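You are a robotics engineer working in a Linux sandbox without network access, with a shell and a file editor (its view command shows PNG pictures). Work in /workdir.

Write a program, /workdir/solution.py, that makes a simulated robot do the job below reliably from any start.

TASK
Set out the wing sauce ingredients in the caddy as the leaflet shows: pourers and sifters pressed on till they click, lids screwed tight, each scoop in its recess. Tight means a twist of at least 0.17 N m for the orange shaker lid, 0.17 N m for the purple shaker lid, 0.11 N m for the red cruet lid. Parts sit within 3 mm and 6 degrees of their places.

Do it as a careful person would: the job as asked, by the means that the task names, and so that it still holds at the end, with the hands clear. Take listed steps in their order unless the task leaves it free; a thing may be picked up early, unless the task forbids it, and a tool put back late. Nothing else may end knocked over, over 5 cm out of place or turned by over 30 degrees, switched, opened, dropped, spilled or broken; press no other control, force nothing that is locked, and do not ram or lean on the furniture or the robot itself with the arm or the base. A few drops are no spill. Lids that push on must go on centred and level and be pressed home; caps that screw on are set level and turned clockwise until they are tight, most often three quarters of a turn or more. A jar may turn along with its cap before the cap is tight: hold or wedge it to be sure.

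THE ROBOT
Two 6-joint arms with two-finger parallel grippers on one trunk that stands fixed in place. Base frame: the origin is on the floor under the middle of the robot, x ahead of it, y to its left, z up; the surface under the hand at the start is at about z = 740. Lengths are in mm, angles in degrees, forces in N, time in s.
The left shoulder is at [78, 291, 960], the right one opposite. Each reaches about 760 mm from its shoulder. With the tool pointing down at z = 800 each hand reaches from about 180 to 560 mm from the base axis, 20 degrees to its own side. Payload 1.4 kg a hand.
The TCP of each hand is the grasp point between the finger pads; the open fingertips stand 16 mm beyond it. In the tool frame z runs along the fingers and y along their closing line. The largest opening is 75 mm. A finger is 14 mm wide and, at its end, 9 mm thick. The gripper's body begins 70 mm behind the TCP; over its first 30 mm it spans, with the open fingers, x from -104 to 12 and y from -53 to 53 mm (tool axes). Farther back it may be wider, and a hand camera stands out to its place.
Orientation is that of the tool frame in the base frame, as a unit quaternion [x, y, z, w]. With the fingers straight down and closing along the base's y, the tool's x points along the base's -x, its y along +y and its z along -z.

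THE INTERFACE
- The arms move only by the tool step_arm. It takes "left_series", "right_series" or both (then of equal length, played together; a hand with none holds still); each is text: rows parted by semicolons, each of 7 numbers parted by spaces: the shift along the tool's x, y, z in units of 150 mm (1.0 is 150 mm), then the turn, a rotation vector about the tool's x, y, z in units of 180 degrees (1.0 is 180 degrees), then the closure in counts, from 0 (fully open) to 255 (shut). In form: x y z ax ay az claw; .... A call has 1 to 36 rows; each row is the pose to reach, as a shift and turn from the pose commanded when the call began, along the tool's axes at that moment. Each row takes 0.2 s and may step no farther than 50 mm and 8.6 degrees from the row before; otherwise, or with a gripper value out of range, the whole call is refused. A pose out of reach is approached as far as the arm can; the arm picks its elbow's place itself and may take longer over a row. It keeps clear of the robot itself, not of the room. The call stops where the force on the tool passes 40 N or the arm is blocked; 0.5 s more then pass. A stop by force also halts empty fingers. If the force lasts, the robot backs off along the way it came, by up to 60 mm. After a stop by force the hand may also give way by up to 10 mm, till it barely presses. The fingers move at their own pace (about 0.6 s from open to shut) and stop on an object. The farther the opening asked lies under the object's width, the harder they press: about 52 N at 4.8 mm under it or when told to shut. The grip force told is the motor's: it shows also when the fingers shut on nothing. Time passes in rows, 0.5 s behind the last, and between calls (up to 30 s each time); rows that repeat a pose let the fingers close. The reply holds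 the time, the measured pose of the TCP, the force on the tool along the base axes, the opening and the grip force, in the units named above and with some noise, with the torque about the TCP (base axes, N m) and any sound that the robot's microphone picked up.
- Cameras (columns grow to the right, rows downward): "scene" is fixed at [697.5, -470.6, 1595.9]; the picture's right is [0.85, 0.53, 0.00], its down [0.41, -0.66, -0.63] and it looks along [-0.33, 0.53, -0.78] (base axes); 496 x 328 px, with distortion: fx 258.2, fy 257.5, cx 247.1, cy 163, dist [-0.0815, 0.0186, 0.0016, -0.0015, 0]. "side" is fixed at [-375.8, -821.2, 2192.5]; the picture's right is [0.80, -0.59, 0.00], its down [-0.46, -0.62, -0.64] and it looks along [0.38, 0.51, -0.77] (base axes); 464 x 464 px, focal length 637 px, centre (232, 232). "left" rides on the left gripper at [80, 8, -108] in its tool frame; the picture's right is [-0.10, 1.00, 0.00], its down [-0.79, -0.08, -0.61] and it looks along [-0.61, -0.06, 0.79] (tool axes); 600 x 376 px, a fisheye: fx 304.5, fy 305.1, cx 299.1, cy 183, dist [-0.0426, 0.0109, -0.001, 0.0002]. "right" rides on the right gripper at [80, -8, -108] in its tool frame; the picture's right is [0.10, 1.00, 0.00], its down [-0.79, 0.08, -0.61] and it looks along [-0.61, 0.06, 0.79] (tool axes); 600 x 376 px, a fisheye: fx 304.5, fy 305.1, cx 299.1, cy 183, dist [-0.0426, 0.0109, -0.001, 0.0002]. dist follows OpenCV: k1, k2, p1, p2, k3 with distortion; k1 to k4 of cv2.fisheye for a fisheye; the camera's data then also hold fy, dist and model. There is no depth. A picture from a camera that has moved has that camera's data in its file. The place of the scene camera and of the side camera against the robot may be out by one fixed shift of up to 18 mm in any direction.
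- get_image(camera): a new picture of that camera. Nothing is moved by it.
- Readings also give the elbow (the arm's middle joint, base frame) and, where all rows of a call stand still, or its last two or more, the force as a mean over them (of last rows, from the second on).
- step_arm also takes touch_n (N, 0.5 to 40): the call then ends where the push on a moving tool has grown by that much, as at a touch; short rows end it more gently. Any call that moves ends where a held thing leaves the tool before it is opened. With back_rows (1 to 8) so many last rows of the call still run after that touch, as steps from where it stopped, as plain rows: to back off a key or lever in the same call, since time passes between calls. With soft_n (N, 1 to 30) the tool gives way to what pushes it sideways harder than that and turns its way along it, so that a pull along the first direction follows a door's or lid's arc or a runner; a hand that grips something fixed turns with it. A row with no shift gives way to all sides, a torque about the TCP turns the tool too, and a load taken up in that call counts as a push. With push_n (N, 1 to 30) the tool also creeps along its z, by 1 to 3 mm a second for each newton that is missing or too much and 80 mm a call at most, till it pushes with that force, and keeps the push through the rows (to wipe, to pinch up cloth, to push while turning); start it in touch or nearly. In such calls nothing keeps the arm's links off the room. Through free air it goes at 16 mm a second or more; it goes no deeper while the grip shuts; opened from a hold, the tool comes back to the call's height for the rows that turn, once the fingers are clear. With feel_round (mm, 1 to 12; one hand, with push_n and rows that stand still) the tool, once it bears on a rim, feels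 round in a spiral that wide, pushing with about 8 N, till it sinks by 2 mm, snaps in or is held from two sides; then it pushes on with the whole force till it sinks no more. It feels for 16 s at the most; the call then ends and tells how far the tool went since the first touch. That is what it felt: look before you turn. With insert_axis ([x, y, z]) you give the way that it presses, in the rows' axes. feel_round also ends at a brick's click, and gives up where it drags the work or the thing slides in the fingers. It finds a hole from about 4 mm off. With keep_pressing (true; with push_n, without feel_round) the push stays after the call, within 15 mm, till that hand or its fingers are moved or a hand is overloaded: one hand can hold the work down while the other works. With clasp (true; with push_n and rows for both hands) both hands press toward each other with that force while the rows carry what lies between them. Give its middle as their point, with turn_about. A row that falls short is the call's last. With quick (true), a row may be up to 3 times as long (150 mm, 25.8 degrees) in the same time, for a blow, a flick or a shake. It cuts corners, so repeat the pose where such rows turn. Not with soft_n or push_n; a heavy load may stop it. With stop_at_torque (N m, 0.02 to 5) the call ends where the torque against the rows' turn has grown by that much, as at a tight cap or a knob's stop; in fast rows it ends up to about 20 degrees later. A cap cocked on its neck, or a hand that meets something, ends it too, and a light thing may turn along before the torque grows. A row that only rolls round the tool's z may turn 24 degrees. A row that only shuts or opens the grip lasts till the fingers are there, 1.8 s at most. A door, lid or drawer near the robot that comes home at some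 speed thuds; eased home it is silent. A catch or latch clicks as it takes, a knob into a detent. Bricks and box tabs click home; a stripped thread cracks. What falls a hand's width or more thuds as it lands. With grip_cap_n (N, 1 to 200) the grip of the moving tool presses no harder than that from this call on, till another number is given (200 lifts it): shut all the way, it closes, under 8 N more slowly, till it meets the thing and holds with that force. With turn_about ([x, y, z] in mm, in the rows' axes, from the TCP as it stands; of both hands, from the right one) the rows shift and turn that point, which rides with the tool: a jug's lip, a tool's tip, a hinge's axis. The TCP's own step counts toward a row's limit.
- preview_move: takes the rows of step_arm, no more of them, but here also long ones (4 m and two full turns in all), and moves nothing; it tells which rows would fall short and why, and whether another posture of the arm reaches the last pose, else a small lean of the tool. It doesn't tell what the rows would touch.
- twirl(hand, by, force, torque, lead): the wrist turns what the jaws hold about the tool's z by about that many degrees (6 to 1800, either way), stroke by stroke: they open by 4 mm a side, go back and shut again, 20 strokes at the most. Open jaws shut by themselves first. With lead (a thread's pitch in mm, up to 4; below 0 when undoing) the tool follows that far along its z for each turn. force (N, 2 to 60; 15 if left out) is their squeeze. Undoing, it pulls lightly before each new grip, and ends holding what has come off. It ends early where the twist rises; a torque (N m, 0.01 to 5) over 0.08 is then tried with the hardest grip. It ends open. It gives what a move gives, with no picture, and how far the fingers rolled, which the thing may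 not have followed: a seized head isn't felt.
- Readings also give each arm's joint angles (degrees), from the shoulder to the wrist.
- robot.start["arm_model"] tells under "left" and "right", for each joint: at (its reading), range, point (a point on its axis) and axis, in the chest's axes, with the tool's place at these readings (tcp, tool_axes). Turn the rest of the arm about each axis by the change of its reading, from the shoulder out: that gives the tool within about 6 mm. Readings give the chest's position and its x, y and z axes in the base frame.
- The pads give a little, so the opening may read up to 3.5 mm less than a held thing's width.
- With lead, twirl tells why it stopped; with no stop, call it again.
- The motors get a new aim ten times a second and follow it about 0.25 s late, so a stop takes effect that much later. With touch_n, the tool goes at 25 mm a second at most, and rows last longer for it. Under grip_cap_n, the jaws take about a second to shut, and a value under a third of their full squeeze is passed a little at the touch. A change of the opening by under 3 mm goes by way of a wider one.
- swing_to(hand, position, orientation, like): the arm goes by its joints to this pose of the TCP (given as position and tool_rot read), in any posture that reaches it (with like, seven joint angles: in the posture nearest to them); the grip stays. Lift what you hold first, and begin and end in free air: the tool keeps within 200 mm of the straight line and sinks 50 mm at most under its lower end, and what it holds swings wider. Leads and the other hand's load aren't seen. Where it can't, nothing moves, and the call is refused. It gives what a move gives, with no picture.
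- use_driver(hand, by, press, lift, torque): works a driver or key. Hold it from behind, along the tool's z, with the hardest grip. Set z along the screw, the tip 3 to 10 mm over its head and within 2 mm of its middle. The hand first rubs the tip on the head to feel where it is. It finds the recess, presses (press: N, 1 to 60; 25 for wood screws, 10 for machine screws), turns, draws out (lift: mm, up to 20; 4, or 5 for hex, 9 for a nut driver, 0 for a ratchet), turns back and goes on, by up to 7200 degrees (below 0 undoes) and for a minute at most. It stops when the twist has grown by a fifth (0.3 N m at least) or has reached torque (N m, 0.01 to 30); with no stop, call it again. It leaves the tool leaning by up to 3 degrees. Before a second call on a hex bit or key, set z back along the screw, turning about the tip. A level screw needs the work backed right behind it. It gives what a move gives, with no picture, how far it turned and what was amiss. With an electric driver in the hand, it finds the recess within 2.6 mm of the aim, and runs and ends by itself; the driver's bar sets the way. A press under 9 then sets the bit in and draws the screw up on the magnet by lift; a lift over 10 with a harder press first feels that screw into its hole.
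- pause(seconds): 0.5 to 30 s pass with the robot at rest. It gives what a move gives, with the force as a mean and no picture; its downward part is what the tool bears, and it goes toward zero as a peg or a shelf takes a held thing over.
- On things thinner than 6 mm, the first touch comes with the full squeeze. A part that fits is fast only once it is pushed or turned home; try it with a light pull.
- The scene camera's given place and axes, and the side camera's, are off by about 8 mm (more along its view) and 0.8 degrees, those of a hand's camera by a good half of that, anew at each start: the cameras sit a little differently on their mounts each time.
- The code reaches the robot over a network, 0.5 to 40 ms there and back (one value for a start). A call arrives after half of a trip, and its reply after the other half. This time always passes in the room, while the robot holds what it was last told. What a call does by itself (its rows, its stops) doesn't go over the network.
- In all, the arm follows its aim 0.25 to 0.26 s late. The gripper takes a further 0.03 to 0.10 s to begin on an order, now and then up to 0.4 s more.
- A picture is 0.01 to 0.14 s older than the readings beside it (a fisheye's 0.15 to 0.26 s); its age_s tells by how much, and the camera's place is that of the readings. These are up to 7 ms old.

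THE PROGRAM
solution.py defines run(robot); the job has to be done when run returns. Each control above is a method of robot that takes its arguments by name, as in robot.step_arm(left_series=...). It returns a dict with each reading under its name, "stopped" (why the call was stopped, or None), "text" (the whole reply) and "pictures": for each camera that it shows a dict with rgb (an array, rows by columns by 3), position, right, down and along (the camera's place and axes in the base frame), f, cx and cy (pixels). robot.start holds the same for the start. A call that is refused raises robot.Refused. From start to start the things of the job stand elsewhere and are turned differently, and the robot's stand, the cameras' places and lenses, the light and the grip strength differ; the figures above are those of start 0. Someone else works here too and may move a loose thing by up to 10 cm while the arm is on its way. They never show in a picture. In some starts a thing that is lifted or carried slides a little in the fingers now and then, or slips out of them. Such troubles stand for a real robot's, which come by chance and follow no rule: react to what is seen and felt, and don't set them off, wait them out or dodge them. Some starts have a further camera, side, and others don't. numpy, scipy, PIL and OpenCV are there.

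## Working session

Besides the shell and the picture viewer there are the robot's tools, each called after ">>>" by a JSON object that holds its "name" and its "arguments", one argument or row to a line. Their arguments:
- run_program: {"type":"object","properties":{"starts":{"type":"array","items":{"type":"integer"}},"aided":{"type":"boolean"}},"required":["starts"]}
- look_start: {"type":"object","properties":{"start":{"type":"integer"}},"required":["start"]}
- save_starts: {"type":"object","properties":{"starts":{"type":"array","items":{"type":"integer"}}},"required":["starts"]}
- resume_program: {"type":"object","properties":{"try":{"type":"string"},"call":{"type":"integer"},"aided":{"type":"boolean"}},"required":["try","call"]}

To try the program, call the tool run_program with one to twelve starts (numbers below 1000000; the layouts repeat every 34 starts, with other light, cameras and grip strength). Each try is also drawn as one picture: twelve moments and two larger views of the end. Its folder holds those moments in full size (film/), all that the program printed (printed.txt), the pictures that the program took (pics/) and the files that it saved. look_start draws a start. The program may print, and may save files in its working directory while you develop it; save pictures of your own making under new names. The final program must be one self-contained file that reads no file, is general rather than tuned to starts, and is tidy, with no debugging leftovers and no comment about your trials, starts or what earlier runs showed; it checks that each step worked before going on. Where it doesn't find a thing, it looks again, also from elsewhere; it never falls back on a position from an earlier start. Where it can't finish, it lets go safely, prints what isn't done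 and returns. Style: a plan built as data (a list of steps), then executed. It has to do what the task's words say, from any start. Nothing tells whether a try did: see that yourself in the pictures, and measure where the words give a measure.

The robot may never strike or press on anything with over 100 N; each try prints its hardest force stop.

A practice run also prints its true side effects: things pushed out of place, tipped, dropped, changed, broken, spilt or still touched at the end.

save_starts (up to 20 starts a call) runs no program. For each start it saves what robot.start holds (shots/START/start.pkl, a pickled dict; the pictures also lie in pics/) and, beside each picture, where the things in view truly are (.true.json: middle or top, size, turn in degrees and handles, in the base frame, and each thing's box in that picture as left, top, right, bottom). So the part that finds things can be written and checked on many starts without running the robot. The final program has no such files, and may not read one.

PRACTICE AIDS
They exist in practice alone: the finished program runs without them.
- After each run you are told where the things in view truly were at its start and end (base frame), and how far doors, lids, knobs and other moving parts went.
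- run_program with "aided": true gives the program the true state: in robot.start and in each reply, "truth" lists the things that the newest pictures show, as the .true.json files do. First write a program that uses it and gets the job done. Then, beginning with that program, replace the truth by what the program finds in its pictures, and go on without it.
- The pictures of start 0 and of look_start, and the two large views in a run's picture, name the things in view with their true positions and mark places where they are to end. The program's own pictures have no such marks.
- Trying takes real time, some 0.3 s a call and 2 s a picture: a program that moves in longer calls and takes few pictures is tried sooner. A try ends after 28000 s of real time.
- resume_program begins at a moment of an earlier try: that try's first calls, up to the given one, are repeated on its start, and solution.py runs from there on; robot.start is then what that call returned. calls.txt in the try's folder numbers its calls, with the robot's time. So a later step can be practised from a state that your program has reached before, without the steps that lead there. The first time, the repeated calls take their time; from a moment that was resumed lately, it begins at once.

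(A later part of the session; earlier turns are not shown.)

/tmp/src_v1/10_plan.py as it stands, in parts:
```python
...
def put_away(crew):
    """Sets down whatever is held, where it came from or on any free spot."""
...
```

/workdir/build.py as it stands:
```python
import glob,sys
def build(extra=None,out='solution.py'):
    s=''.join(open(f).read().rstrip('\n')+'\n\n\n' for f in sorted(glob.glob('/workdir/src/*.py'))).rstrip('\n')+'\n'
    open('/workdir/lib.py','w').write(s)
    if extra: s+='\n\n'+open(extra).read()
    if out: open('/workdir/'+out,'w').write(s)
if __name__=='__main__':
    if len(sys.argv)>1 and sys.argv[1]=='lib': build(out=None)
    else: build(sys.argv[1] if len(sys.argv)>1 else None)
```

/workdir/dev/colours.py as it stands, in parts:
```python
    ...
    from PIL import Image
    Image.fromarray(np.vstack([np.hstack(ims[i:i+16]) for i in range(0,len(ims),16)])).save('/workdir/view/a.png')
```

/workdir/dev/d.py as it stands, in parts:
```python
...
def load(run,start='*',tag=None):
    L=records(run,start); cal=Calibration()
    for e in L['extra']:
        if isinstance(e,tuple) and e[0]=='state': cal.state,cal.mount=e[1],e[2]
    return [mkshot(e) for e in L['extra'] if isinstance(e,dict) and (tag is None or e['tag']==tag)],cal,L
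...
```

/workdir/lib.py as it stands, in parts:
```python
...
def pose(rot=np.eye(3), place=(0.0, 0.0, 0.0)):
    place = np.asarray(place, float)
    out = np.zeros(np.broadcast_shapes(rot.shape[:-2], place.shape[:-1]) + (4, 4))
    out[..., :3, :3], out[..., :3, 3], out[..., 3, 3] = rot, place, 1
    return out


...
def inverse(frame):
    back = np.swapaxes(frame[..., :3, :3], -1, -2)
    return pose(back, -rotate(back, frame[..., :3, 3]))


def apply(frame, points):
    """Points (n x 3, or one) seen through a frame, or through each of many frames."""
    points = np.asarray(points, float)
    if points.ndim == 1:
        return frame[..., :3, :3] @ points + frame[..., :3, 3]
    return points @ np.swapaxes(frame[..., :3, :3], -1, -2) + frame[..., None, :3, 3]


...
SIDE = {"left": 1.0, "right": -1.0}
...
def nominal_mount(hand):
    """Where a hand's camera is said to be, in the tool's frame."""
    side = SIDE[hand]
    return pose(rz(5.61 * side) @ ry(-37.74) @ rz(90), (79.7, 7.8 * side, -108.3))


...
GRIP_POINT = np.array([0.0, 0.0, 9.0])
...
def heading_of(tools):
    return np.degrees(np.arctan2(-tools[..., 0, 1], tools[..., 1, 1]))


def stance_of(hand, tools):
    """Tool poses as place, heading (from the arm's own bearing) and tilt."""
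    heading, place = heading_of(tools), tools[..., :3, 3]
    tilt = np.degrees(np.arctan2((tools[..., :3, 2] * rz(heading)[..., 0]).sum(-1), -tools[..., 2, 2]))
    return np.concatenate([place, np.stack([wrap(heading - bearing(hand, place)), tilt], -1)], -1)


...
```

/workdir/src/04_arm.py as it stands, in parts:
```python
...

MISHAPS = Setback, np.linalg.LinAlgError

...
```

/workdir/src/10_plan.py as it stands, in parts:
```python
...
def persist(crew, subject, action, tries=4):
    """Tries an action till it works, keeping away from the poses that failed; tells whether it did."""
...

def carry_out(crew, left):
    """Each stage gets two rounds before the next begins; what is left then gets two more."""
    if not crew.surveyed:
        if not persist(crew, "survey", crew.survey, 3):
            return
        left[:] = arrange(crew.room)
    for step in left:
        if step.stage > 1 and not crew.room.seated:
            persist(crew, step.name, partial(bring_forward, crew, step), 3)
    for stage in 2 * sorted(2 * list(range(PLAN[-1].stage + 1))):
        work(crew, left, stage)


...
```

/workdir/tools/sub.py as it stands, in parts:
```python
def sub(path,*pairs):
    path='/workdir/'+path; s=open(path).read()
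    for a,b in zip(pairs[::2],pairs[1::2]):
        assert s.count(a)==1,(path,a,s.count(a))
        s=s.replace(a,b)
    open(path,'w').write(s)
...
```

```bash
cd /workdir && PYTHONPATH=$PYTHONPATH:/workdir/tools python3 - <<'E'
from sub import sub,between
sub('src/04_arm.py','MISHAPS = Setback, np.linalg.LinAlgError','MISHAPS = Setback, ValueError  # The latter comes from a fit or a choice that has nothing to go by.')
sub('src/10_plan.py','''        carry_out(crew, left)
        for hand in SIDE:
            persist(crew, f"{hand} hand", partial(crew.park, hand))
    except MISHAPS as trouble:
        print(f"Stopping: {trouble}")
''','''        carry_out(crew, left)
    except MISHAPS as trouble:
        print(f"Stopping: {trouble}")
    with suppress(*MISHAPS):
        put_away(crew)
        for hand in SIDE:
            persist(crew, f"{hand} hand", partial(crew.park, hand))
''')
E
python3 -c "import numpy as np; print(np.__version__, issubclass(np.linalg.LinAlgError,ValueError))"; python3 build.py; python3 -c "import solution"; cp -r src dev/old/src_039
```

```text
2.3.5 True
```

>>> {"name": "run_program", "arguments": {
  "starts": [1000,1001,1002,1003,1004,1005,1006,1007,1008,1009],
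  "aided": false
}}

```text
start 1000: the program ran to its end; ended at 1677 s after 903 calls; force stops 0; side effects: none; picture: runs/039_start1000/film.png
truly, at the start (base frame, mm): bamboo caddy middle [400.0, 60.0, 757.0], turned -90.0 degrees; soy cruet middle [517.0, 555.0, 801.0], turned 171.0 degrees; vinegar cruet middle [389.0, 522.0, 803.0], turned -14.0 degrees; ginger shaker middle [400.0, 428.0, 788.0], turned -82.0 degrees; garlic shaker middle [698.0, 372.0, 787.0], turned 116.0 degrees; maple cruet middle [471.0, 350.0, 808.0], turned 53.0 degrees; half tablespoon scoop middle [337.0, -173.0, 752.0], turned -90.0 degrees; half teaspoon scoop middle [358.0, -388.0, 751.0], turned -173.0 degrees; teaspoon scoop middle [336.0, -227.0, 752.0], turned -90.0 degrees; tablespoon scoop middle [339.0, -283.0, 754.0], turned -90.0 degrees; blue pourer middle [405.0, -399.0, 754.0], turned -162.0 degrees; beige pourer middle [248.0, -70.0, 754.0], turned -159.0 degrees; yellow sifter middle [482.0, -353.0, 749.0], turned 148.0 degrees; orange shaker lid middle [272.0, -347.0, 754.0], turned 132.0 degrees; white sifter middle [614.0, -337.0, 745.0], turned 57.0 degrees; purple shaker lid middle [616.0, -239.0, 750.0], turned 175.0 degrees
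truly, at the end (base frame, mm): bamboo caddy middle [400.0, 60.0, 757.0], turned -90.0 degrees; soy cruet middle [474.0, 186.0, 811.0], turned 126.0 degrees; vinegar cruet middle [475.0, 123.0, 813.0], turned -88.0 degrees; ginger shaker middle [475.0, 62.0, 794.0], turned -92.0 degrees; garlic shaker middle [474.0, -2.0, 797.0], turned 89.0 degrees; maple cruet middle [474.0, -68.0, 814.0], turned -2.0 degrees; half tablespoon scoop middle [354.0, 125.0, 761.0], turned -91.0 degrees; half teaspoon scoop middle [351.0, 64.0, 761.0], turned -90.0 degrees; teaspoon scoop middle [353.0, -3.0, 761.0], turned -90.0 degrees; tablespoon scoop middle [356.0, -68.0, 763.0], turned -90.0 degrees; blue pourer middle [474.0, 186.0, 876.0], turned -22.0 degrees; beige pourer middle [475.0, 123.0, 880.0], turned -93.0 degrees; orange shaker lid middle [475.0, 62.0, 835.0], turned 127.0 degrees; white sifter middle [474.0, -2.0, 842.0], turned 121.0 degrees; purple shaker lid middle [474.0, -2.0, 841.0], turned 114.0 degrees; red cruet lid middle [474.0, -68.0, 873.0], turned -57.0 degrees
half tablespoon scoop: it is not where it was
The caddy is set out.

start 1001: the program ran to its end; ended at 1988 s after 988 calls; force stops 0; side effects: none; picture: runs/039_start1001/film.png
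truly, at the start (base frame, mm): bamboo caddy middle [400.0, 60.0, 757.0], turned -90.0 degrees; soy cruet middle [494.0, 587.0, 801.0], turned 90.0 degrees; vinegar cruet middle [321.0, 559.0, 803.0], turned -82.0 degrees; ginger shaker middle [225.0, 110.0, 784.0], turned -150.0 degrees; garlic shaker middle [304.0, 451.0, 791.0], turned -168.0 degrees; maple cruet middle [518.0, 363.0, 808.0], turned 137.0 degrees; half tablespoon scoop middle [225.0, -218.0, 748.0], turned 5.0 degrees; half teaspoon scoop middle [280.0, -382.0, 751.0], turned -29.0 degrees; teaspoon scoop middle [343.0, -186.0, 752.0], turned 143.0 degrees; tablespoon scoop middle [339.0, -283.0, 754.0], turned -90.0 degrees; blue pourer middle [412.0, -347.0, 758.0], turned 13.0 degrees; beige pourer middle [570.0, 28.0, 754.0], turned -51.0 degrees; yellow sifter middle [525.0, -422.0, 745.0], turned -176.0 degrees; orange shaker lid middle [517.0, -233.0, 754.0], turned 3.0 degrees; white sifter middle [391.0, -401.0, 745.0], turned 101.0 degrees; purple shaker lid middle [604.0, -221.0, 750.0], turned -69.0 degrees
truly, at the end (base frame, mm): bamboo caddy middle [400.0, 60.0, 757.0], turned -90.0 degrees; soy cruet middle [473.0, 187.0, 811.0], turned 43.0 degrees; vinegar cruet middle [473.0, 124.0, 813.0], turned -170.0 degrees; ginger shaker middle [473.0, 62.0, 794.0], turned 178.0 degrees; garlic shaker middle [475.0, -4.0, 797.0], turned 88.0 degrees; maple cruet middle [474.0, -68.0, 814.0], turned 87.0 degrees; half tablespoon scoop middle [354.0, 124.0, 761.0], turned -90.0 degrees; half teaspoon scoop middle [353.0, 63.0, 761.0], turned -90.0 degrees; teaspoon scoop middle [354.0, -3.0, 761.0], turned -90.0 degrees; tablespoon scoop middle [357.0, -69.0, 763.0], turned -91.0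 degrees; blue pourer middle [473.0, 187.0, 876.0], turned 17.0 degrees; beige pourer middle [473.0, 124.0, 880.0], turned 18.0 degrees; yellow sifter middle [473.0, 62.0, 836.0], turned -68.0 degrees; orange shaker lid middle [473.0, 62.0, 835.0], turned -15.0 degrees; white sifter middle [475.0, -4.0, 842.0], turned -111.0 degrees; purple shaker lid middle [475.0, -4.0, 841.0], turned -89.0 degrees
vinegar cruet: stopped in row 7 (left hand): the held thing left the tool; the commanded pose is now the measured one
The caddy is set out.

start 1002: the program ran to its end; ended at 2723 s after 1346 calls; force stops 0; side effects: cd scoop ginger on the floor; picture: runs/039_start1002/film.png
truly, at the start (base frame, mm): bamboo caddy middle [388.0, 144.0, 757.0], turned -179.0 degrees; soy cruet middle [460.0, 674.0, 801.0], turned -168.0 degrees; vinegar cruet middle [358.0, 620.0, 803.0], turned 142.0 degrees; ginger shaker middle [267.0, 301.0, 784.0], turned 14.0 degrees; garlic shaker middle [475.0, 491.0, 791.0], turned -170.0 degrees; maple cruet middle [376.0, 399.0, 808.0], turned 169.0 degrees; half tablespoon scoop middle [337.0, -73.0, 752.0], turned -90.0 degrees; half teaspoon scoop middle [228.0, -58.0, 748.0], turned 2.0 degrees; teaspoon scoop middle [336.0, -127.0, 752.0], turned -90.0 degrees; tablespoon scoop middle [494.0, -319.0, 750.0], turned 94.0 degrees; blue pourer middle [409.0, -2.0, 754.0], turned 29.0 degrees; beige pourer middle [614.0, -88.0, 754.0], turned 127.0 degrees; yellow sifter middle [352.0, -327.0, 745.0], turned 88.0 degrees; orange shaker lid middle [296.0, -242.0, 754.0], turned 67.0 degrees; white sifter middle [510.0, -211.0, 749.0], turned 105.0 degrees; purple shaker lid middle [502.0, -102.0, 754.0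], turned -168.0 degrees
truly, at the end (base frame, mm): bamboo caddy middle [388.0, 144.0, 757.0], turned -179.0 degrees; soy cruet middle [517.0, 73.0, 811.0], turned 121.0 degrees; vinegar cruet middle [455.0, 72.0, 813.0], turned 64.0 degrees; ginger shaker middle [392.0, 71.0, 794.0], turned -1.0 degrees; garlic shaker middle [326.0, 68.0, 797.0], turned -179.0 degrees; maple cruet middle [261.0, 68.0, 814.0], turned 89.0 degrees; half tablespoon scoop middle [452.0, 191.0, 761.0], turned -178.0 degrees; half teaspoon scoop middle [266.0, -83.0, 8.0], turned -32.0 degrees; teaspoon scoop middle [390.0, 226.0, 762.0], turned 1.0 degrees; tablespoon scoop middle [258.0, 186.0, 763.0], turned -179.0 degrees; blue pourer middle [517.0, 73.0, 876.0], turned -37.0 degrees; beige pourer middle [455.0, 72.0, 880.0], turned 142.0 degrees; yellow sifter middle [392.0, 71.0, 836.0], turned 90.0 degrees; orange shaker lid middle [392.0, 71.0, 835.0], turned 62.0 degrees; white sifter middle [326.0, 68.0, 842.0], turned 123.0 degrees; purple shaker lid middle [326.0, 68.0, 841.0], turned 110.0 degrees
orange shaker lid: it is not where it was
half teaspoon scoop: it slipped out of the fingers
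half teaspoon scoop: no hand can bring it there
half teaspoon scoop: no hand can bring it there
half teaspoon scoop: it is nowhere in sight
half teaspoon scoop: it does not go in
half teaspoon scoop: it does not sit right
half teaspoon scoop: it does not go in
half teaspoon scoop: it does not sit right
teaspoon scoop: it has not stayed in its recess
Not done: half teaspoon scoop, teaspoon scoop

start 1003: the program ran to its end; ended at 1991 s after 1021 calls; force stops 0; side effects: none; picture: runs/039_start1003/film.png
truly, at the start (base frame, mm): bamboo caddy middle [337.0, 64.0, 757.0], turned -100.0 degrees; soy cruet middle [373.0, 382.0, 805.0], turned 165.0 degrees; vinegar cruet middle [281.0, 553.0, 803.0], turned 42.0 degrees; ginger shaker middle [525.0, 328.0, 788.0], turned 3.0 degrees; garlic shaker middle [471.0, 418.0, 791.0], turned -29.0 degrees; maple cruet middle [593.0, 430.0, 804.0], turned -59.0 degrees; half tablespoon scoop middle [337.0, -173.0, 752.0], turned -90.0 degrees; half teaspoon scoop middle [275.0, -328.0, 752.0], turned -64.0 degrees; teaspoon scoop middle [621.0, -264.0, 748.0], turned 0.0 degrees; tablespoon scoop middle [352.0, -241.0, 754.0], turned -80.0 degrees; blue pourer middle [358.0, -344.0, 758.0], turned 87.0 degrees; beige pourer middle [570.0, -405.0, 754.0], turned 74.0 degrees; yellow sifter middle [484.0, -410.0, 745.0], turned 77.0 degrees; orange shaker lid middle [322.0, -420.0, 750.0], turned -159.0 degrees; white sifter middle [455.0, -172.0, 749.0], turned -90.0 degrees; purple shaker lid middle [561.0, -9.0, 750.0], turned -12.0 degrees
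truly, at the end (base frame, mm): bamboo caddy middle [337.0, 64.0, 757.0], turned -100.0 degrees; soy cruet middle [431.0, 176.0, 811.0], turned 126.0 degrees; vinegar cruet middle [420.0, 116.0, 813.0], turned -57.0 degrees; ginger shaker middle [411.0, 54.0, 794.0], turned -11.0 degrees; garlic shaker middle [399.0, -10.0, 797.0], turned -101.0 degrees; maple cruet middle [388.0, -76.0, 814.0], turned -102.0 degrees; half tablespoon scoop middle [302.0, 135.0, 761.0], turned -100.0 degrees; half teaspoon scoop middle [291.0, 76.0, 761.0], turned -99.0 degrees; teaspoon scoop middle [280.0, 9.0, 761.0], turned -99.0 degrees; tablespoon scoop middle [273.0, -55.0, 763.0], turned -99.0 degrees; blue pourer middle [431.0, 176.0, 876.0], turned -138.0 degrees; beige pourer middle [420.0, 116.0, 880.0], turned 159.0 degrees; yellow sifter middle [411.0, 54.0, 836.0], turned -134.0 degrees; orange shaker lid middle [411.0, 54.0, 835.0], turned -110.0 degrees; white sifter middle [399.0, -10.0, 842.0], turned -107.0 degrees; purple shaker lid middle [399.0, -10.0, 841.0], turned -83.0 degrees
garlic shaker: it slipped out of the fingers
garlic shaker: no hand can bring it there
garlic shaker: it is no longer under the hand
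The caddy is set out.

start 1004: the program ran to its end; ended at 2059 s after 1049 calls; force stops 0; side effects: none; picture: runs/039_start1004/film.png
truly, at the start (base frame, mm): bamboo caddy middle [400.0, 160.0, 757.0], turned -90.0 degrees; soy cruet middle [475.0, 662.0, 801.0], turned -52.0 degrees; vinegar cruet middle [465.0, 402.0, 807.0], turned 7.0 degrees; ginger shaker middle [238.0, 138.0, 784.0], turned -157.0 degrees; garlic shaker middle [496.0, 481.0, 791.0], turned -169.0 degrees; maple cruet middle [613.0, 452.0, 804.0], turned 123.0 degrees; half tablespoon scoop middle [322.0, -313.0, 748.0], turned 105.0 degrees; half teaspoon scoop middle [217.0, -55.0, 748.0], turned -177.0 degrees; teaspoon scoop middle [489.0, -294.0, 751.0], turned 126.0 degrees; tablespoon scoop middle [363.0, -203.0, 754.0], turned 179.0 degrees; blue pourer middle [603.0, -279.0, 754.0], turned 129.0 degrees; beige pourer middle [245.0, 57.0, 754.0], turned -26.0 degrees; yellow sifter middle [424.0, -118.0, 749.0], turned 147.0 degrees; orange shaker lid middle [623.0, -202.0, 750.0], turned -134.0 degrees; white sifter middle [529.0, -88.0, 749.0], turned -77.0 degrees; purple shaker lid middle [555.0, 174.0, 750.0], turned 69.0 degrees
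truly, at the end (base frame, mm): bamboo caddy middle [400.0, 160.0, 757.0], turned -90.0 degrees; soy cruet middle [473.0, 286.0, 811.0], turned -92.0 degrees; vinegar cruet middle [475.0, 225.0, 813.0], turned -43.0 degrees; ginger shaker middle [475.0, 163.0, 794.0], turned -92.0 degrees; garlic shaker middle [475.0, 98.0, 797.0], turned 89.0 degrees; maple cruet middle [475.0, 32.0, 814.0], turned 88.0 degrees; half tablespoon scoop middle [355.0, 224.0, 761.0], turned -90.0 degrees; half teaspoon scoop middle [352.0, 164.0, 761.0], turned -90.0 degrees; teaspoon scoop middle [354.0, 97.0, 761.0], turned -90.0 degrees; tablespoon scoop middle [357.0, 30.0, 763.0], turned -90.0 degrees; blue pourer middle [473.0, 286.0, 876.0], turned -135.0 degrees; beige pourer middle [475.0, 225.0, 880.0], turned 40.0 degrees; yellow sifter middle [475.0, 163.0, 836.0], turned 125.0 degrees; orange shaker lid middle [475.0, 163.0, 835.0], turned -175.0 degrees; white sifter middle [475.0, 98.0, 842.0], turned -30.0 degrees; purple shaker lid middle [475.0, 98.0, 841.0], turned -81.0 degrees
The caddy is set out.

start 1005: the program ran to its end; ended at 1901 s after 1038 calls; force stops 0; side effects: none; picture: runs/039_start1005/film.png
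truly, at the start (base frame, mm): bamboo caddy middle [483.0, 112.0, 757.0], turned -91.0 degrees; soy cruet middle [409.0, 350.0, 805.0], turned 86.0 degrees; vinegar cruet middle [521.0, 589.0, 803.0], turned 3.0 degrees; ginger shaker middle [517.0, 364.0, 788.0], turned 53.0 degrees; garlic shaker middle [489.0, 483.0, 791.0], turned -167.0 degrees; maple cruet middle [598.0, 421.0, 808.0], turned 60.0 degrees; half tablespoon scoop middle [437.0, -123.0, 752.0], turned -90.0 degrees; half teaspoon scoop middle [435.0, -287.0, 752.0], turned -90.0 degrees; teaspoon scoop middle [326.0, -58.0, 748.0], turned 10.0 degrees; tablespoon scoop middle [439.0, -233.0, 754.0], turned -90.0 degrees; blue pourer middle [495.0, -359.0, 754.0], turned -81.0 degrees; beige pourer middle [718.0, -331.0, 754.0], turned 126.0 degrees; yellow sifter middle [655.0, -353.0, 745.0], turned 37.0 degrees; orange shaker lid middle [700.0, -201.0, 750.0], turned 57.0 degrees; white sifter middle [645.0, 45.0, 745.0], turned 50.0 degrees; purple shaker lid middle [661.0, -38.0, 750.0], turned 142.0 degrees
truly, at the end (base frame, mm): bamboo caddy middle [483.0, 112.0, 757.0], turned -91.0 degrees; soy cruet middle [561.0, 236.0, 811.0], turned 70.0 degrees; vinegar cruet middle [559.0, 174.0, 813.0], turned -28.0 degrees; ginger shaker middle [558.0, 113.0, 794.0], turned -3.0 degrees; garlic shaker middle [555.0, 47.0, 797.0], turned 177.0 degrees; maple cruet middle [553.0, -18.0, 814.0], turned -5.0 degrees; half tablespoon scoop middle [440.0, 176.0, 761.0], turned -91.0 degrees; half teaspoon scoop middle [435.0, 115.0, 761.0], turned -91.0 degrees; teaspoon scoop middle [434.0, 50.0, 761.0], turned -91.0 degrees; tablespoon scoop middle [435.0, -16.0, 763.0], turned -91.0 degrees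; blue pourer middle [561.0, 236.0, 876.0], turned 48.0 degrees; beige pourer middle [559.0, 174.0, 880.0], turned 165.0 degrees; yellow sifter middle [558.0, 113.0, 836.0], turned 144.0 degrees; orange shaker lid middle [558.0, 113.0, 835.0], turned 8.0 degrees; white sifter middle [555.0, 47.0, 842.0], turned -8.0 degrees; purple shaker lid middle [555.0, 47.0, 841.0], turned 80.0 degrees
yellow sifter: it is no longer under the hand
The caddy is set out.

start 1006: the program ran to its end; ended at 1586 s after 870 calls; force stops 0; side effects: none; picture: runs/039_start1006/film.png
truly, at the start (base frame, mm): bamboo caddy middle [431.0, 163.0, 757.0], turned -79.0 degrees; soy cruet middle [476.0, 491.0, 805.0], turned 16.0 degrees; vinegar cruet middle [414.0, 542.0, 807.0], turned 93.0 degrees; ginger shaker middle [613.0, 172.0, 784.0], turned -117.0 degrees; garlic shaker middle [560.0, 660.0, 787.0], turned 20.0 degrees; maple cruet middle [359.0, 437.0, 808.0], turned -77.0 degrees; half tablespoon scoop middle [387.0, -73.0, 752.0], turned -90.0 degrees; half teaspoon scoop middle [385.0, -237.0, 752.0], turned -90.0 degrees; teaspoon scoop middle [486.0, -302.0, 748.0], turned -74.0 degrees; tablespoon scoop middle [389.0, -183.0, 754.0], turned -90.0 degrees; blue pourer middle [659.0, -88.0, 754.0], turned -138.0 degrees; beige pourer middle [513.0, -181.0, 758.0], turned 87.0 degrees; yellow sifter middle [321.0, -307.0, 745.0], turned -19.0 degrees; orange shaker lid middle [598.0, -300.0, 750.0], turned 16.0 degrees; white sifter middle [674.0, -164.0, 745.0], turned -163.0 degrees; purple shaker lid middle [618.0, 96.0, 750.0], turned 89.0 degrees
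truly, at the end (base frame, mm): bamboo caddy middle [431.0, 163.0, 757.0], turned -79.0 degrees; soy cruet middle [481.0, 300.0, 811.0], turned -4.0 degrees; vinegar cruet middle [491.0, 240.0, 813.0], turned 33.0 degrees; ginger shaker middle [503.0, 180.0, 794.0], turned -82.0 degrees; garlic shaker middle [515.0, 114.0, 797.0], turned -81.0 degrees; maple cruet middle [527.0, 50.0, 814.0], turned -172.0 degrees; half tablespoon scoop middle [374.0, 218.0, 761.0], turned -79.0 degrees; half teaspoon scoop middle [383.0, 158.0, 761.0], turned -79.0 degrees; teaspoon scoop middle [397.0, 92.0, 761.0], turned -79.0 degrees; tablespoon scoop middle [412.0, 29.0, 763.0], turned -79.0 degrees; blue pourer middle [481.0, 300.0, 876.0], turned -69.0 degrees; beige pourer middle [491.0, 240.0, 880.0], turned 141.0 degrees; yellow sifter middle [503.0, 180.0, 836.0], turned -30.0 degrees; orange shaker lid middle [503.0, 180.0, 835.0], turned 58.0 degrees; white sifter middle [515.0, 114.0, 842.0], turned -131.0 degrees; purple shaker lid middle [515.0, 114.0, 841.0], turned 17.0 degrees
The caddy is set out.

start 1007: the program ran to its end; ended at 1641 s after 884 calls; force stops 0; side effects: none; picture: runs/039_start1007/film.png
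truly, at the start (base frame, mm): bamboo caddy middle [400.0, 110.0, 757.0], turned -90.0 degrees; soy cruet middle [390.0, 408.0, 805.0], turned 152.0 degrees; vinegar cruet middle [359.0, 519.0, 807.0], turned 173.0 degrees; ginger shaker middle [250.0, 234.0, 784.0], turned -16.0 degrees; garlic shaker middle [437.0, 506.0, 791.0], turned 73.0 degrees; maple cruet middle [517.0, 421.0, 808.0], turned -68.0 degrees; half tablespoon scoop middle [337.0, -123.0, 752.0], turned -90.0 degrees; half teaspoon scoop middle [335.0, -287.0, 752.0], turned -90.0 degrees; teaspoon scoop middle [336.0, -177.0, 752.0], turned -90.0 degrees; tablespoon scoop middle [339.0, -233.0, 754.0], turned -90.0 degrees; blue pourer middle [545.0, -361.0, 754.0], turned -78.0 degrees; beige pourer middle [470.0, -201.0, 758.0], turned 106.0 degrees; yellow sifter middle [452.0, -377.0, 745.0], turned 117.0 degrees; orange shaker lid middle [615.0, -311.0, 750.0], turned 9.0 degrees; white sifter middle [576.0, 88.0, 745.0], turned 2.0 degrees; purple shaker lid middle [242.0, -48.0, 750.0], turned -34.0 degrees
truly, at the end (base frame, mm): bamboo caddy middle [400.0, 110.0, 757.0], turned -90.0 degrees; soy cruet middle [473.0, 236.0, 811.0], turned 121.0 degrees; vinegar cruet middle [475.0, 174.0, 813.0], turned 99.0 degrees; ginger shaker middle [474.0, 112.0, 794.0], turned -3.0 degrees; garlic shaker middle [475.0, 48.0, 797.0], turned -1.0 degrees; maple cruet middle [473.0, -18.0, 814.0], turned -92.0 degrees; half tablespoon scoop middle [354.0, 174.0, 761.0], turned -90.0 degrees; half teaspoon scoop middle [352.0, 114.0, 761.0], turned -90.0 degrees; teaspoon scoop middle [354.0, 48.0, 761.0], turned -90.0 degrees; tablespoon scoop middle [356.0, -18.0, 763.0], turned -90.0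 degrees; blue pourer middle [473.0, 236.0, 876.0], turned -22.0 degrees; beige pourer middle [475.0, 174.0, 880.0], turned 151.0 degrees; yellow sifter middle [474.0, 112.0, 836.0], turned -165.0 degrees; orange shaker lid middle [474.0, 112.0, 835.0], turned -19.0 degrees; white sifter middle [475.0, 48.0, 842.0], turned 1.0 degrees; purple shaker lid middle [475.0, 48.0, 841.0], turned -134.0 degrees
The caddy is set out.

start 1008: the program ran to its end; ended at 1851 s after 1004 calls; force stops 0; side effects: none; picture: runs/039_start1008/film.png
truly, at the start (base frame, mm): bamboo caddy middle [450.0, 60.0, 757.0], turned -90.0 degrees; soy cruet middle [598.0, 177.0, 801.0], turned -5.0 degrees; vinegar cruet middle [461.0, 393.0, 807.0], turned -107.0 degrees; ginger shaker middle [478.0, 308.0, 788.0], turned 23.0 degrees; garlic shaker middle [578.0, 448.0, 791.0], turned -117.0 degrees; maple cruet middle [497.0, 587.0, 804.0], turned -148.0 degrees; half tablespoon scoop middle [387.0, -173.0, 752.0], turned -90.0 degrees; half teaspoon scoop middle [534.0, -395.0, 748.0], turned -98.0 degrees; teaspoon scoop middle [284.0, 82.0, 748.0], turned 159.0 degrees; tablespoon scoop middle [367.0, -323.0, 754.0], turned 50.0 degrees; blue pourer middle [601.0, -91.0, 754.0], turned 125.0 degrees; beige pourer middle [672.0, -355.0, 754.0], turned -164.0 degrees; yellow sifter middle [418.0, -417.0, 745.0], turned -55.0 degrees; orange shaker lid middle [570.0, -267.0, 754.0], turned -90.0 degrees; white sifter middle [669.0, -229.0, 745.0], turned 147.0 degrees; purple shaker lid middle [570.0, -179.0, 754.0], turned -90.0 degrees
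truly, at the end (base frame, mm): bamboo caddy middle [450.0, 60.0, 757.0], turned -90.0 degrees; soy cruet middle [523.0, 186.0, 811.0], turned -10.0 degrees; vinegar cruet middle [525.0, 124.0, 813.0], turned -167.0 degrees; ginger shaker middle [524.0, 64.0, 794.0], turned -2.0 degrees; garlic shaker middle [524.0, -2.0, 797.0], turned 178.0 degrees; maple cruet middle [524.0, -70.0, 814.0], turned 178.0 degrees; half tablespoon scoop middle [405.0, 123.0, 761.0], turned -90.0 degrees; half teaspoon scoop middle [402.0, 62.0, 761.0], turned -91.0 degrees; teaspoon scoop middle [404.0, -3.0, 761.0], turned -89.0 degrees; tablespoon scoop middle [407.0, -69.0, 763.0], turned -89.0 degrees; blue pourer middle [523.0, 186.0, 876.0], turned 126.0 degrees; beige pourer middle [525.0, 124.0, 880.0], turned -148.0 degrees; yellow sifter middle [524.0, 64.0, 836.0], turned 74.0 degrees; orange shaker lid middle [524.0, 64.0, 835.0], turned -121.0 degrees; white sifter middle [524.0, -2.0, 842.0], turned -174.0 degrees; purple shaker lid middle [524.0, -2.0, 841.0], turned -166.0 degrees
tablespoon scoop: it does not sit right
The caddy is set out.

start 1009: the program ran to its end; ended at 2298 s after 1148 calls; force stops 0; side effects: none; picture: runs/039_start1009/film.png
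truly, at the start (base frame, mm): bamboo caddy middle [344.0, 29.0, 757.0], turned -91.0 degrees; soy cruet middle [508.0, 165.0, 801.0], turned -109.0 degrees; vinegar cruet middle [387.0, 307.0, 807.0], turned -113.0 degrees; ginger shaker middle [378.0, 442.0, 788.0], turned 126.0 degrees; garlic shaker middle [288.0, 357.0, 791.0], turned 176.0 degrees; maple cruet middle [260.0, 442.0, 808.0], turned 103.0 degrees; half tablespoon scoop middle [570.0, -301.0, 748.0], turned -178.0 degrees; half teaspoon scoop middle [562.0, -443.0, 748.0], turned -58.0 degrees; teaspoon scoop middle [269.0, -282.0, 752.0], turned -91.0 degrees; tablespoon scoop middle [328.0, -340.0, 754.0], turned -89.0 degrees; blue pourer middle [518.0, -142.0, 754.0], turned 151.0 degrees; beige pourer middle [183.0, -124.0, 754.0], turned -36.0 degrees; yellow sifter middle [304.0, -217.0, 749.0], turned -121.0 degrees; orange shaker lid middle [453.0, -325.0, 754.0], turned -91.0 degrees; white sifter middle [506.0, 7.0, 745.0], turned 139.0 degrees; purple shaker lid middle [454.0, -237.0, 754.0], turned -91.0 degrees
truly, at the end (base frame, mm): bamboo caddy middle [344.0, 29.0, 757.0], turned -91.0 degrees; soy cruet middle [420.0, 153.0, 811.0], turned -110.0 degrees; vinegar cruet middle [419.0, 91.0, 813.0], turned -144.0 degrees; ginger shaker middle [418.0, 30.0, 794.0], turned 87.0 degrees; garlic shaker middle [416.0, -36.0, 797.0], turned 178.0 degrees; maple cruet middle [416.0, -102.0, 814.0], turned -3.0 degrees; half tablespoon scoop middle [298.0, 93.0, 761.0], turned -91.0 degrees; half teaspoon scoop middle [297.0, 33.0, 761.0], turned -90.0 degrees; teaspoon scoop middle [295.0, -33.0, 761.0], turned -91.0 degrees; tablespoon scoop middle [298.0, -99.0, 763.0], turned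 -91.0 degrees; blue pourer middle [420.0, 153.0, 876.0], turned 161.0 degrees; beige pourer middle [419.0, 91.0, 880.0], turned 29.0 degrees; yellow sifter middle [418.0, 30.0, 836.0], turned -105.0 degrees; orange shaker lid middle [418.0, 30.0, 835.0], turned -95.0 degrees; white sifter middle [416.0, -36.0, 842.0], turned -166.0 degrees; purple shaker lid middle [416.0, -36.0, 841.0], turned -62.0 degrees
garlic shaker: the grip missed
beige pourer: a finger stands on something
beige pourer: a finger stands on something
beige pourer: a finger stands on something
beige pourer: a finger stands on something
beige pourer: it is not where it was
beige pourer: no hand can bring it there
purple shaker lid: it is not where it was
half teaspoon scoop: it does not sit right
beige pourer: a finger stands on something
The caddy is set out.
```

```bash
cd /workdir; ls runs/039_start1002; ls runs/039_start1002/pics | wc -l; ls runs/039_start1002/pics | tail -5; head -c 600 runs/039_start1002/calls.txt; ls runs/039_start1002/film
```

```text
calls.txt
film
film.png
pics
printed.txt
solution.py
500
989_left.png
994_left.json
994_left.png
998_left.json
998_left.png
1 4.1 s step_arm
2 8.2 s step_arm
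3 9.2 s pause
4 9.2 s get_image
5 15.4 s step_arm
6 16.4 s pause
7 16.5 s get_image
8 24.2 s step_arm
9 25.3 s pause
10 25.3 s get_image
11 30.3 s step_arm
12 31.3 s pause
13 31.3 s get_image
14 34.7 s step_arm
15 35.7 s pause
16 35.7 s get_image
17 37.9 s step_arm
18 38.9 s pause
19 39.0 s get_image
20 42.5 s step_arm
21 43.5 s pause
22 43.5 s get_image
23 47.9 s step_arm
24 48.9 s pause
25 48.9 s get_image
26 53.7 s step_arm
27 54.7 s pause
28 54.7 s get_image
29 57.1 s step_arm
30 58.1 s pause
31 58.1 s get_image
32 62.5 s step_arm
33 63.6 s pause
34 63.6 s00_0s.png
01_54s.png
02_132s.png
03_252s.png
04_394s.png
05_605s.png
06_924s.png
07_1140s.png
08_1403s.png
09_1743s.png
10_2267s.png
11_2723s.png
```

View /workdir/runs/039_start1002/film.png

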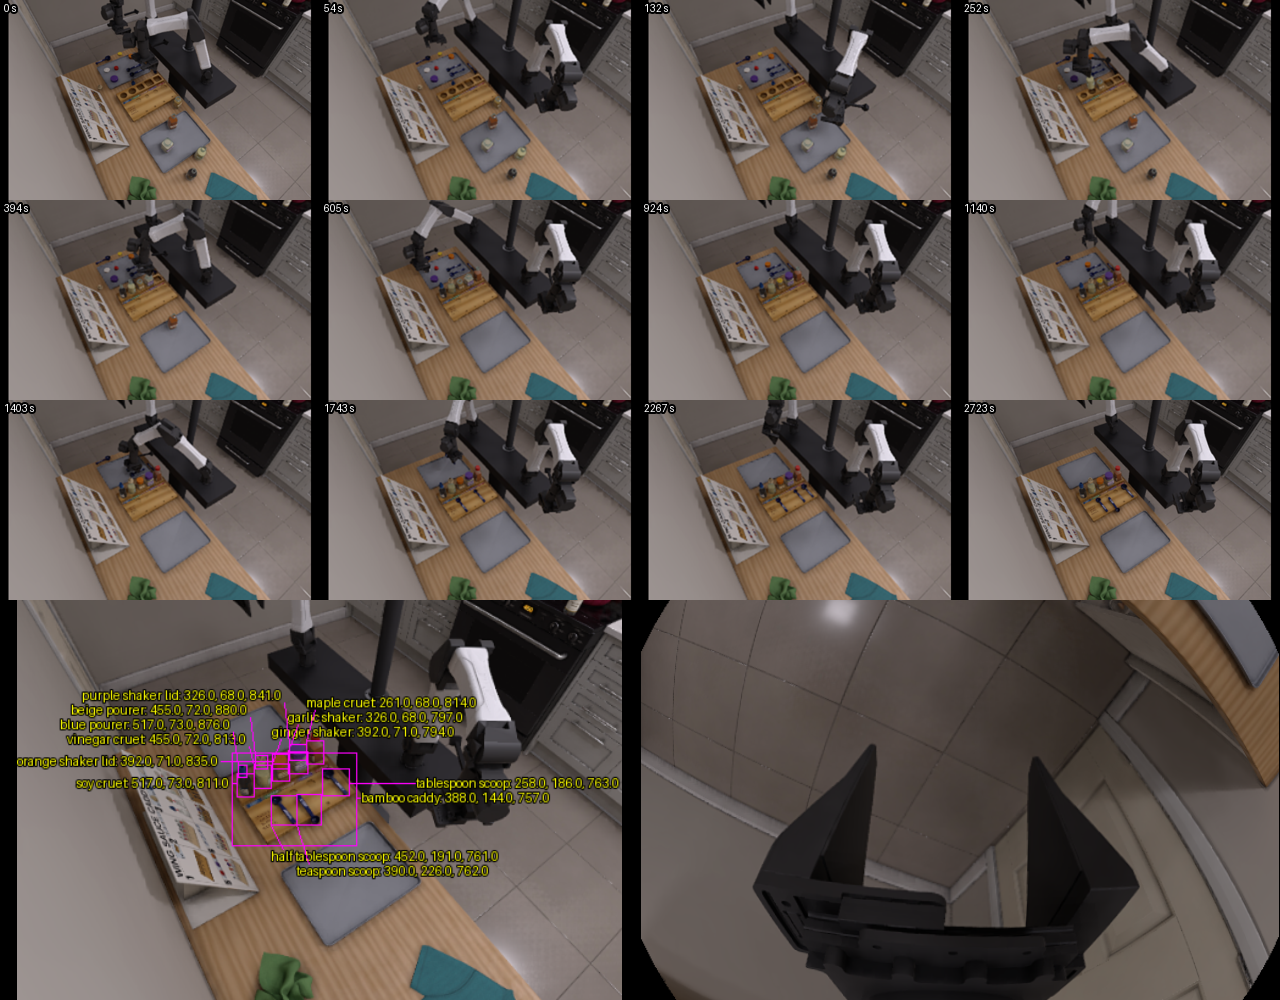

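```bash
cd /workdir && cat > tools/pm.py <<'E'
import sys,glob,cv2,numpy as np,os
# pm.py run start first last [cols width]
d=f'/workdir/runs/{int(sys.argv[1]):03d}_start{sys.argv[2]}/pics/'
fs=sorted(((int(os.path.basename(f).split('_')[0]),f) for f in glob.glob(d+'*.png')))
sel=[int(x) for x in sys.argv[3].split(',')] if ',' in sys.argv[3] else None
fs=[(n,f) for n,f in fs if (n in sel if sel else int(sys.argv[3])<=n<=int(sys.argv[4]))]
cols=int(sys.argv[5]) if len(sys.argv)>5 else 4; w=int(sys.argv[6]) if len(sys.argv)>6 else 320
ims=[]
for n,f in fs:
    im=cv2.imread(f); im=cv2.resize(im,(w,w*376//600),interpolation=cv2.INTER_AREA if w<600 else cv2.INTER_CUBIC); cv2.putText(im,os.path.basename(f)[:-4],(3,14),0,0.5,(0,255,255),1); ims.append(im)
while len(ims)%cols: ims.append(0*ims[0])
cv2.imwrite('/workdir/view/a.png',np.vstack([np.hstack(ims[i:i+cols]) for i in range(0,len(ims),cols)])); print([n for n,_ in fs])
E
awk '$2>1250 && $2<1800 && $4=="get_image"{printf "%s(%d) ",$1,$2}' runs/039_start1002/calls.txt; cat runs/039_start1002/pics/989_left.json | head -c 500
```

```text
762(1395) 768(1403) 772(1408) 776(1419) 779(1423) 791(1439) 795(1470) 799(1476) 804(1481) 810(1494) 813(1500) 816(1504) 819(1522) 822(1526) 825(1530) 828(1547) 831(1554) 834(1558) 837(1564) 840(1567) 843(1573) 847(1604) 850(1609) 853(1615) 856(1621) 859(1625) 862(1631) 866(1667) 870(1673) 874(1678) 878(1688) 881(1692) 891(1706) 895(1723) 899(1729) 905(1735) 909(1744) 912(1748) 923(1774) 927(1780) 932(1786) 936(1795) 939(1799) {"position": [345.7, -47.0, 867.0], "right": [0.9935, -0.1103, 0.0288], "down": [-0.0906, -0.6113, 0.7862], "along": [-0.0691, -0.7837, -0.6173], "f": 304.5, "cx": 299.1, "cy": 183.0, "fy": 305.1, "dist": [-0.0426, 0.0109, -0.001, 0.0002], "model": "fisheye", "age_s":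 0.187}
```

```bash
cd /workdir && awk '$2>1130 && $2<1400 && $4=="get_image"{printf "%s(%d) ",$1,$2}' runs/039_start1002/calls.txt; python3 tools/pm.py 39 1002 760 845 4 320
```

```text
626(1137) 630(1145) 633(1148) 636(1153) 640(1168) 646(1176) 653(1184) 657(1191) 660(1195) 670(1210) 673(1214) 677(1219) 762(1395) [819, 826, 830, 834, 837]
```

View /workdir/view/a.png

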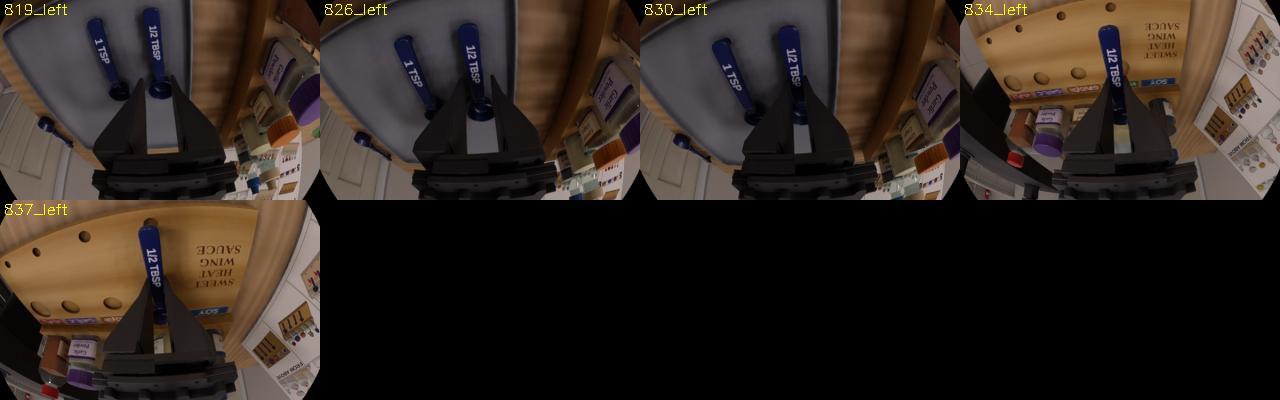

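```bash
cd /workdir && ls runs/039_start1002/pics | grep png | sed 's/_left.png/L/; s/_right.png/R/' | sort -n | tr '\n' ' ' | cut -c500-1500; grep -c get_image runs/039_start1002/calls.txt; tail -2 runs/039_start1002/calls.txt; cat runs/039_start1002/printed.txt | head -20
```

```text
4L 608L 679R 684R 687R 690R 694L 700L 707L 711L 714L 725L 728L 732L 819L 826L 830L 834L 837L 849L 853R 857R 863R 869R 872R 875R 878R 881R 884R 887R 890R 894R 897R 900R 903R 907L 910L 913L 916L 919L 922L 927L 931L 935L 939L 942L 952L 956R 960R 966R 971R 974R 985L 989L 994L 998L 1001L 1011L 1014L 1017L 1020L 1023L 1027L 1030L 1033L 1036L 1039L 1042L 1045L 1048L 1051L 1054L 1059R 1062R 1065R 1068R 1071R 1074R 1079L 1082L 1086L 1089L 1092L 1095L 1098L 1101L 1105L 1108L 1111L 1114L 1117L 1120L 1124R 1127R 1130R 1133R 1136R 1139R 1145L 1148L 1151L 1154L 1157L 1160L 1163L 1166L 1169L 1172L 1175L 1178L 1181L 1184L 1189R 1192R 1195R 1198R 1201R 1204R 1208L 1212L 1220L 1224L 1227L 1235L 1239L 1243L 1248L 1251L 1273L 1276L 1286L 1290L 1295L 1299L 1302L 1313L 1317L 1321L 1326L 1330L 1333L 1355L 1360L 1365L 1368L 1378L 1382L 1387L 1391L 1394L 1405L 1409L 1412L 1415L 
246
1345 2712.1 s get_image
1346 2722.9 s step_arm
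orange shaker lid: it is not where it was
half teaspoon scoop: it slipped out of the fingers
half teaspoon scoop: no hand can bring it there
half teaspoon scoop: no hand can bring it there
half teaspoon scoop: it is nowhere in sight
half teaspoon scoop: it does not go in
half teaspoon scoop: it does not sit right
half teaspoon scoop: it does not go in
half teaspoon scoop: it does not sit right
teaspoon scoop: it has not stayed in its recess
Not done: half teaspoon scoop, teaspoon scoop
```

```bash
cd /workdir && python3 tools/pm.py 39 1002 850 882 3 426
```

```text
[853, 857, 863, 869, 872, 875, 878, 881]
```

View /workdir/view/a.png

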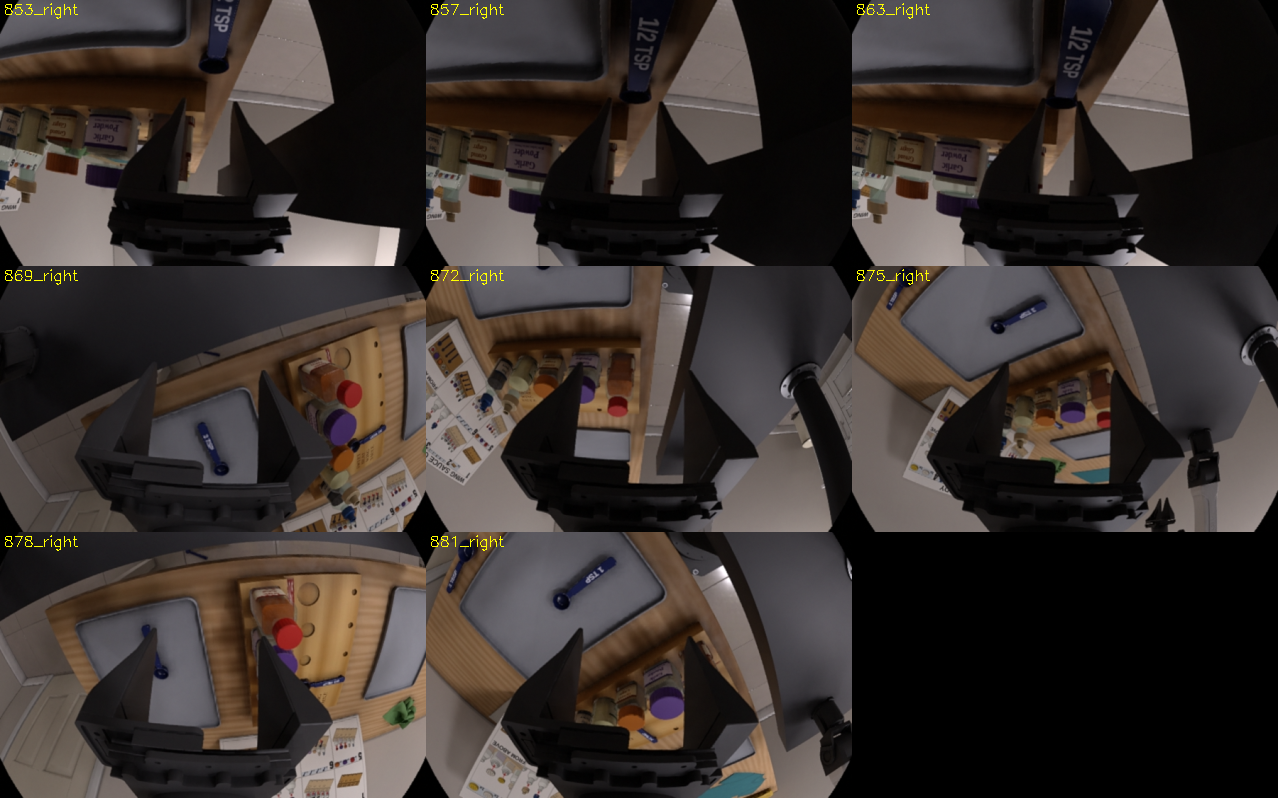

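```bash
cd /workdir && ./py <<'E'
import json
for n in (853,857,863):
    p=json.load(open(f'/workdir/runs/039_start1002/pics/{n}_right.json')); C=pose(Rotation.from_matrix(np.array([p[k] for k in('right','down','along')]).T).as_matrix(),p['position']); T=C@inverse(nominal_mount('right'))
    print(n,stance_of('right',T).round(0),heading_of(T).round(0),apply(T,GRIP_POINT).round(1))
ims=[cv2.resize(cv2.imread(f'/workdir/runs/039_start1002/pics/{n}_right.png')[40:220,220:400],None,fx=3.4,fy=3.4,interpolation=cv2.INTER_CUBIC) for n in(857,863)]
cv2.imwrite('/workdir/view/a.png',np.clip((np.hstack(ims)/255.)**0.55*255,0,255).astype(np.uint8))
E
sed -n 783,796p runs/039_start1002/calls.txt
```

```text
853 [232. -31. 789.  32.  34.] 90.0 [231.4 -25.9 781.6]
857 [231. -33. 763.  32.  34.] 90.0 [230.3 -27.5 755.9]
863 [234. -30. 758.  32.  35.] 90.0 [233.3 -25.2 751. ]
783 1429.4 s step_arm
784 1431.0 s step_arm
785 1432.5 s step_arm
786 1434.0 s step_arm
787 1435.3 s step_arm
788 1436.8 s step_arm
789 1438.7 s step_arm
790 1439.8 s pause
791 1439.8 s get_image
792 1461.3 s step_arm
793 1469.3 s step_arm
794 1470.3 s pause
795 1470.3 s get_image
796 1473.6 s step_arm
```

View /workdir/view/a.png

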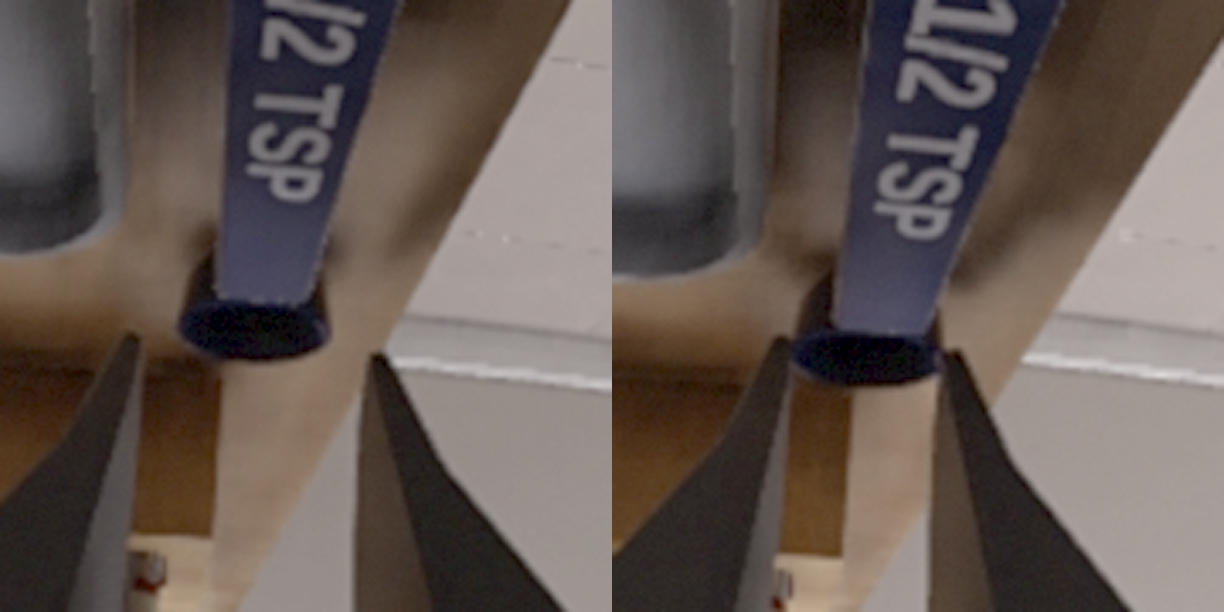

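```bash
cd /workdir && ls runs/039_start1009/pics | grep png | sed 's/_left.png/L/; s/_right.png/R/' | sort -n | tr '\n' ' ' | cut -c1-800; python3 tools/pm.py 39 1009 215 375 5 256
```

```text
000L 000R 000_scene.png 000_side.png 005R 009R 013R 016R 020R 024R 028R 032R 036R 039R 044L 048L 052L 056L 060L 063L 067L 071L 075L 078L 082L 086L 089L 093L 096L 101R 105R 108R 112R 117L 122L 129L 134L 137L 154L 158L 162L 172L 175L 178L 182L 186L 193L 198L 201L 218L 222L 226L 232L 236L 240L 257L 260L 265L 271L 276L 279L 294L 298L 302L 307L 311L 315L 340L 345R 349R 353R 357R 360R 379R 384L 390L 400L 404L 415L 420L 430L 435L 446R 451R 454R 457R 460R 463R 466R 470R 473R 476R 479R 482R 485R 490L 493L 496L 499L 502L 505L 510L 515L 523L 527L 530L 548L 552R 556R 560R 564R 567R 583R 586R 590R 593R 596R 599R 605R 609R 613R 616R 629R 632R 637R 717R 721R 726R 730R 733R 744R 747R 753R 819R 823R 830R 834R 837R 849R 852R 856R 941R 946R 950R 955R 958R 972R 975R 980R 985R 989R 992R 1004R 1009L 1013L 1018L
[218, 222, 226, 232, 236, 240, 257, 260, 265, 271, 276, 279, 294, 298, 302, 307, 311, 315, 340, 345, 349, 353, 357, 360]
```

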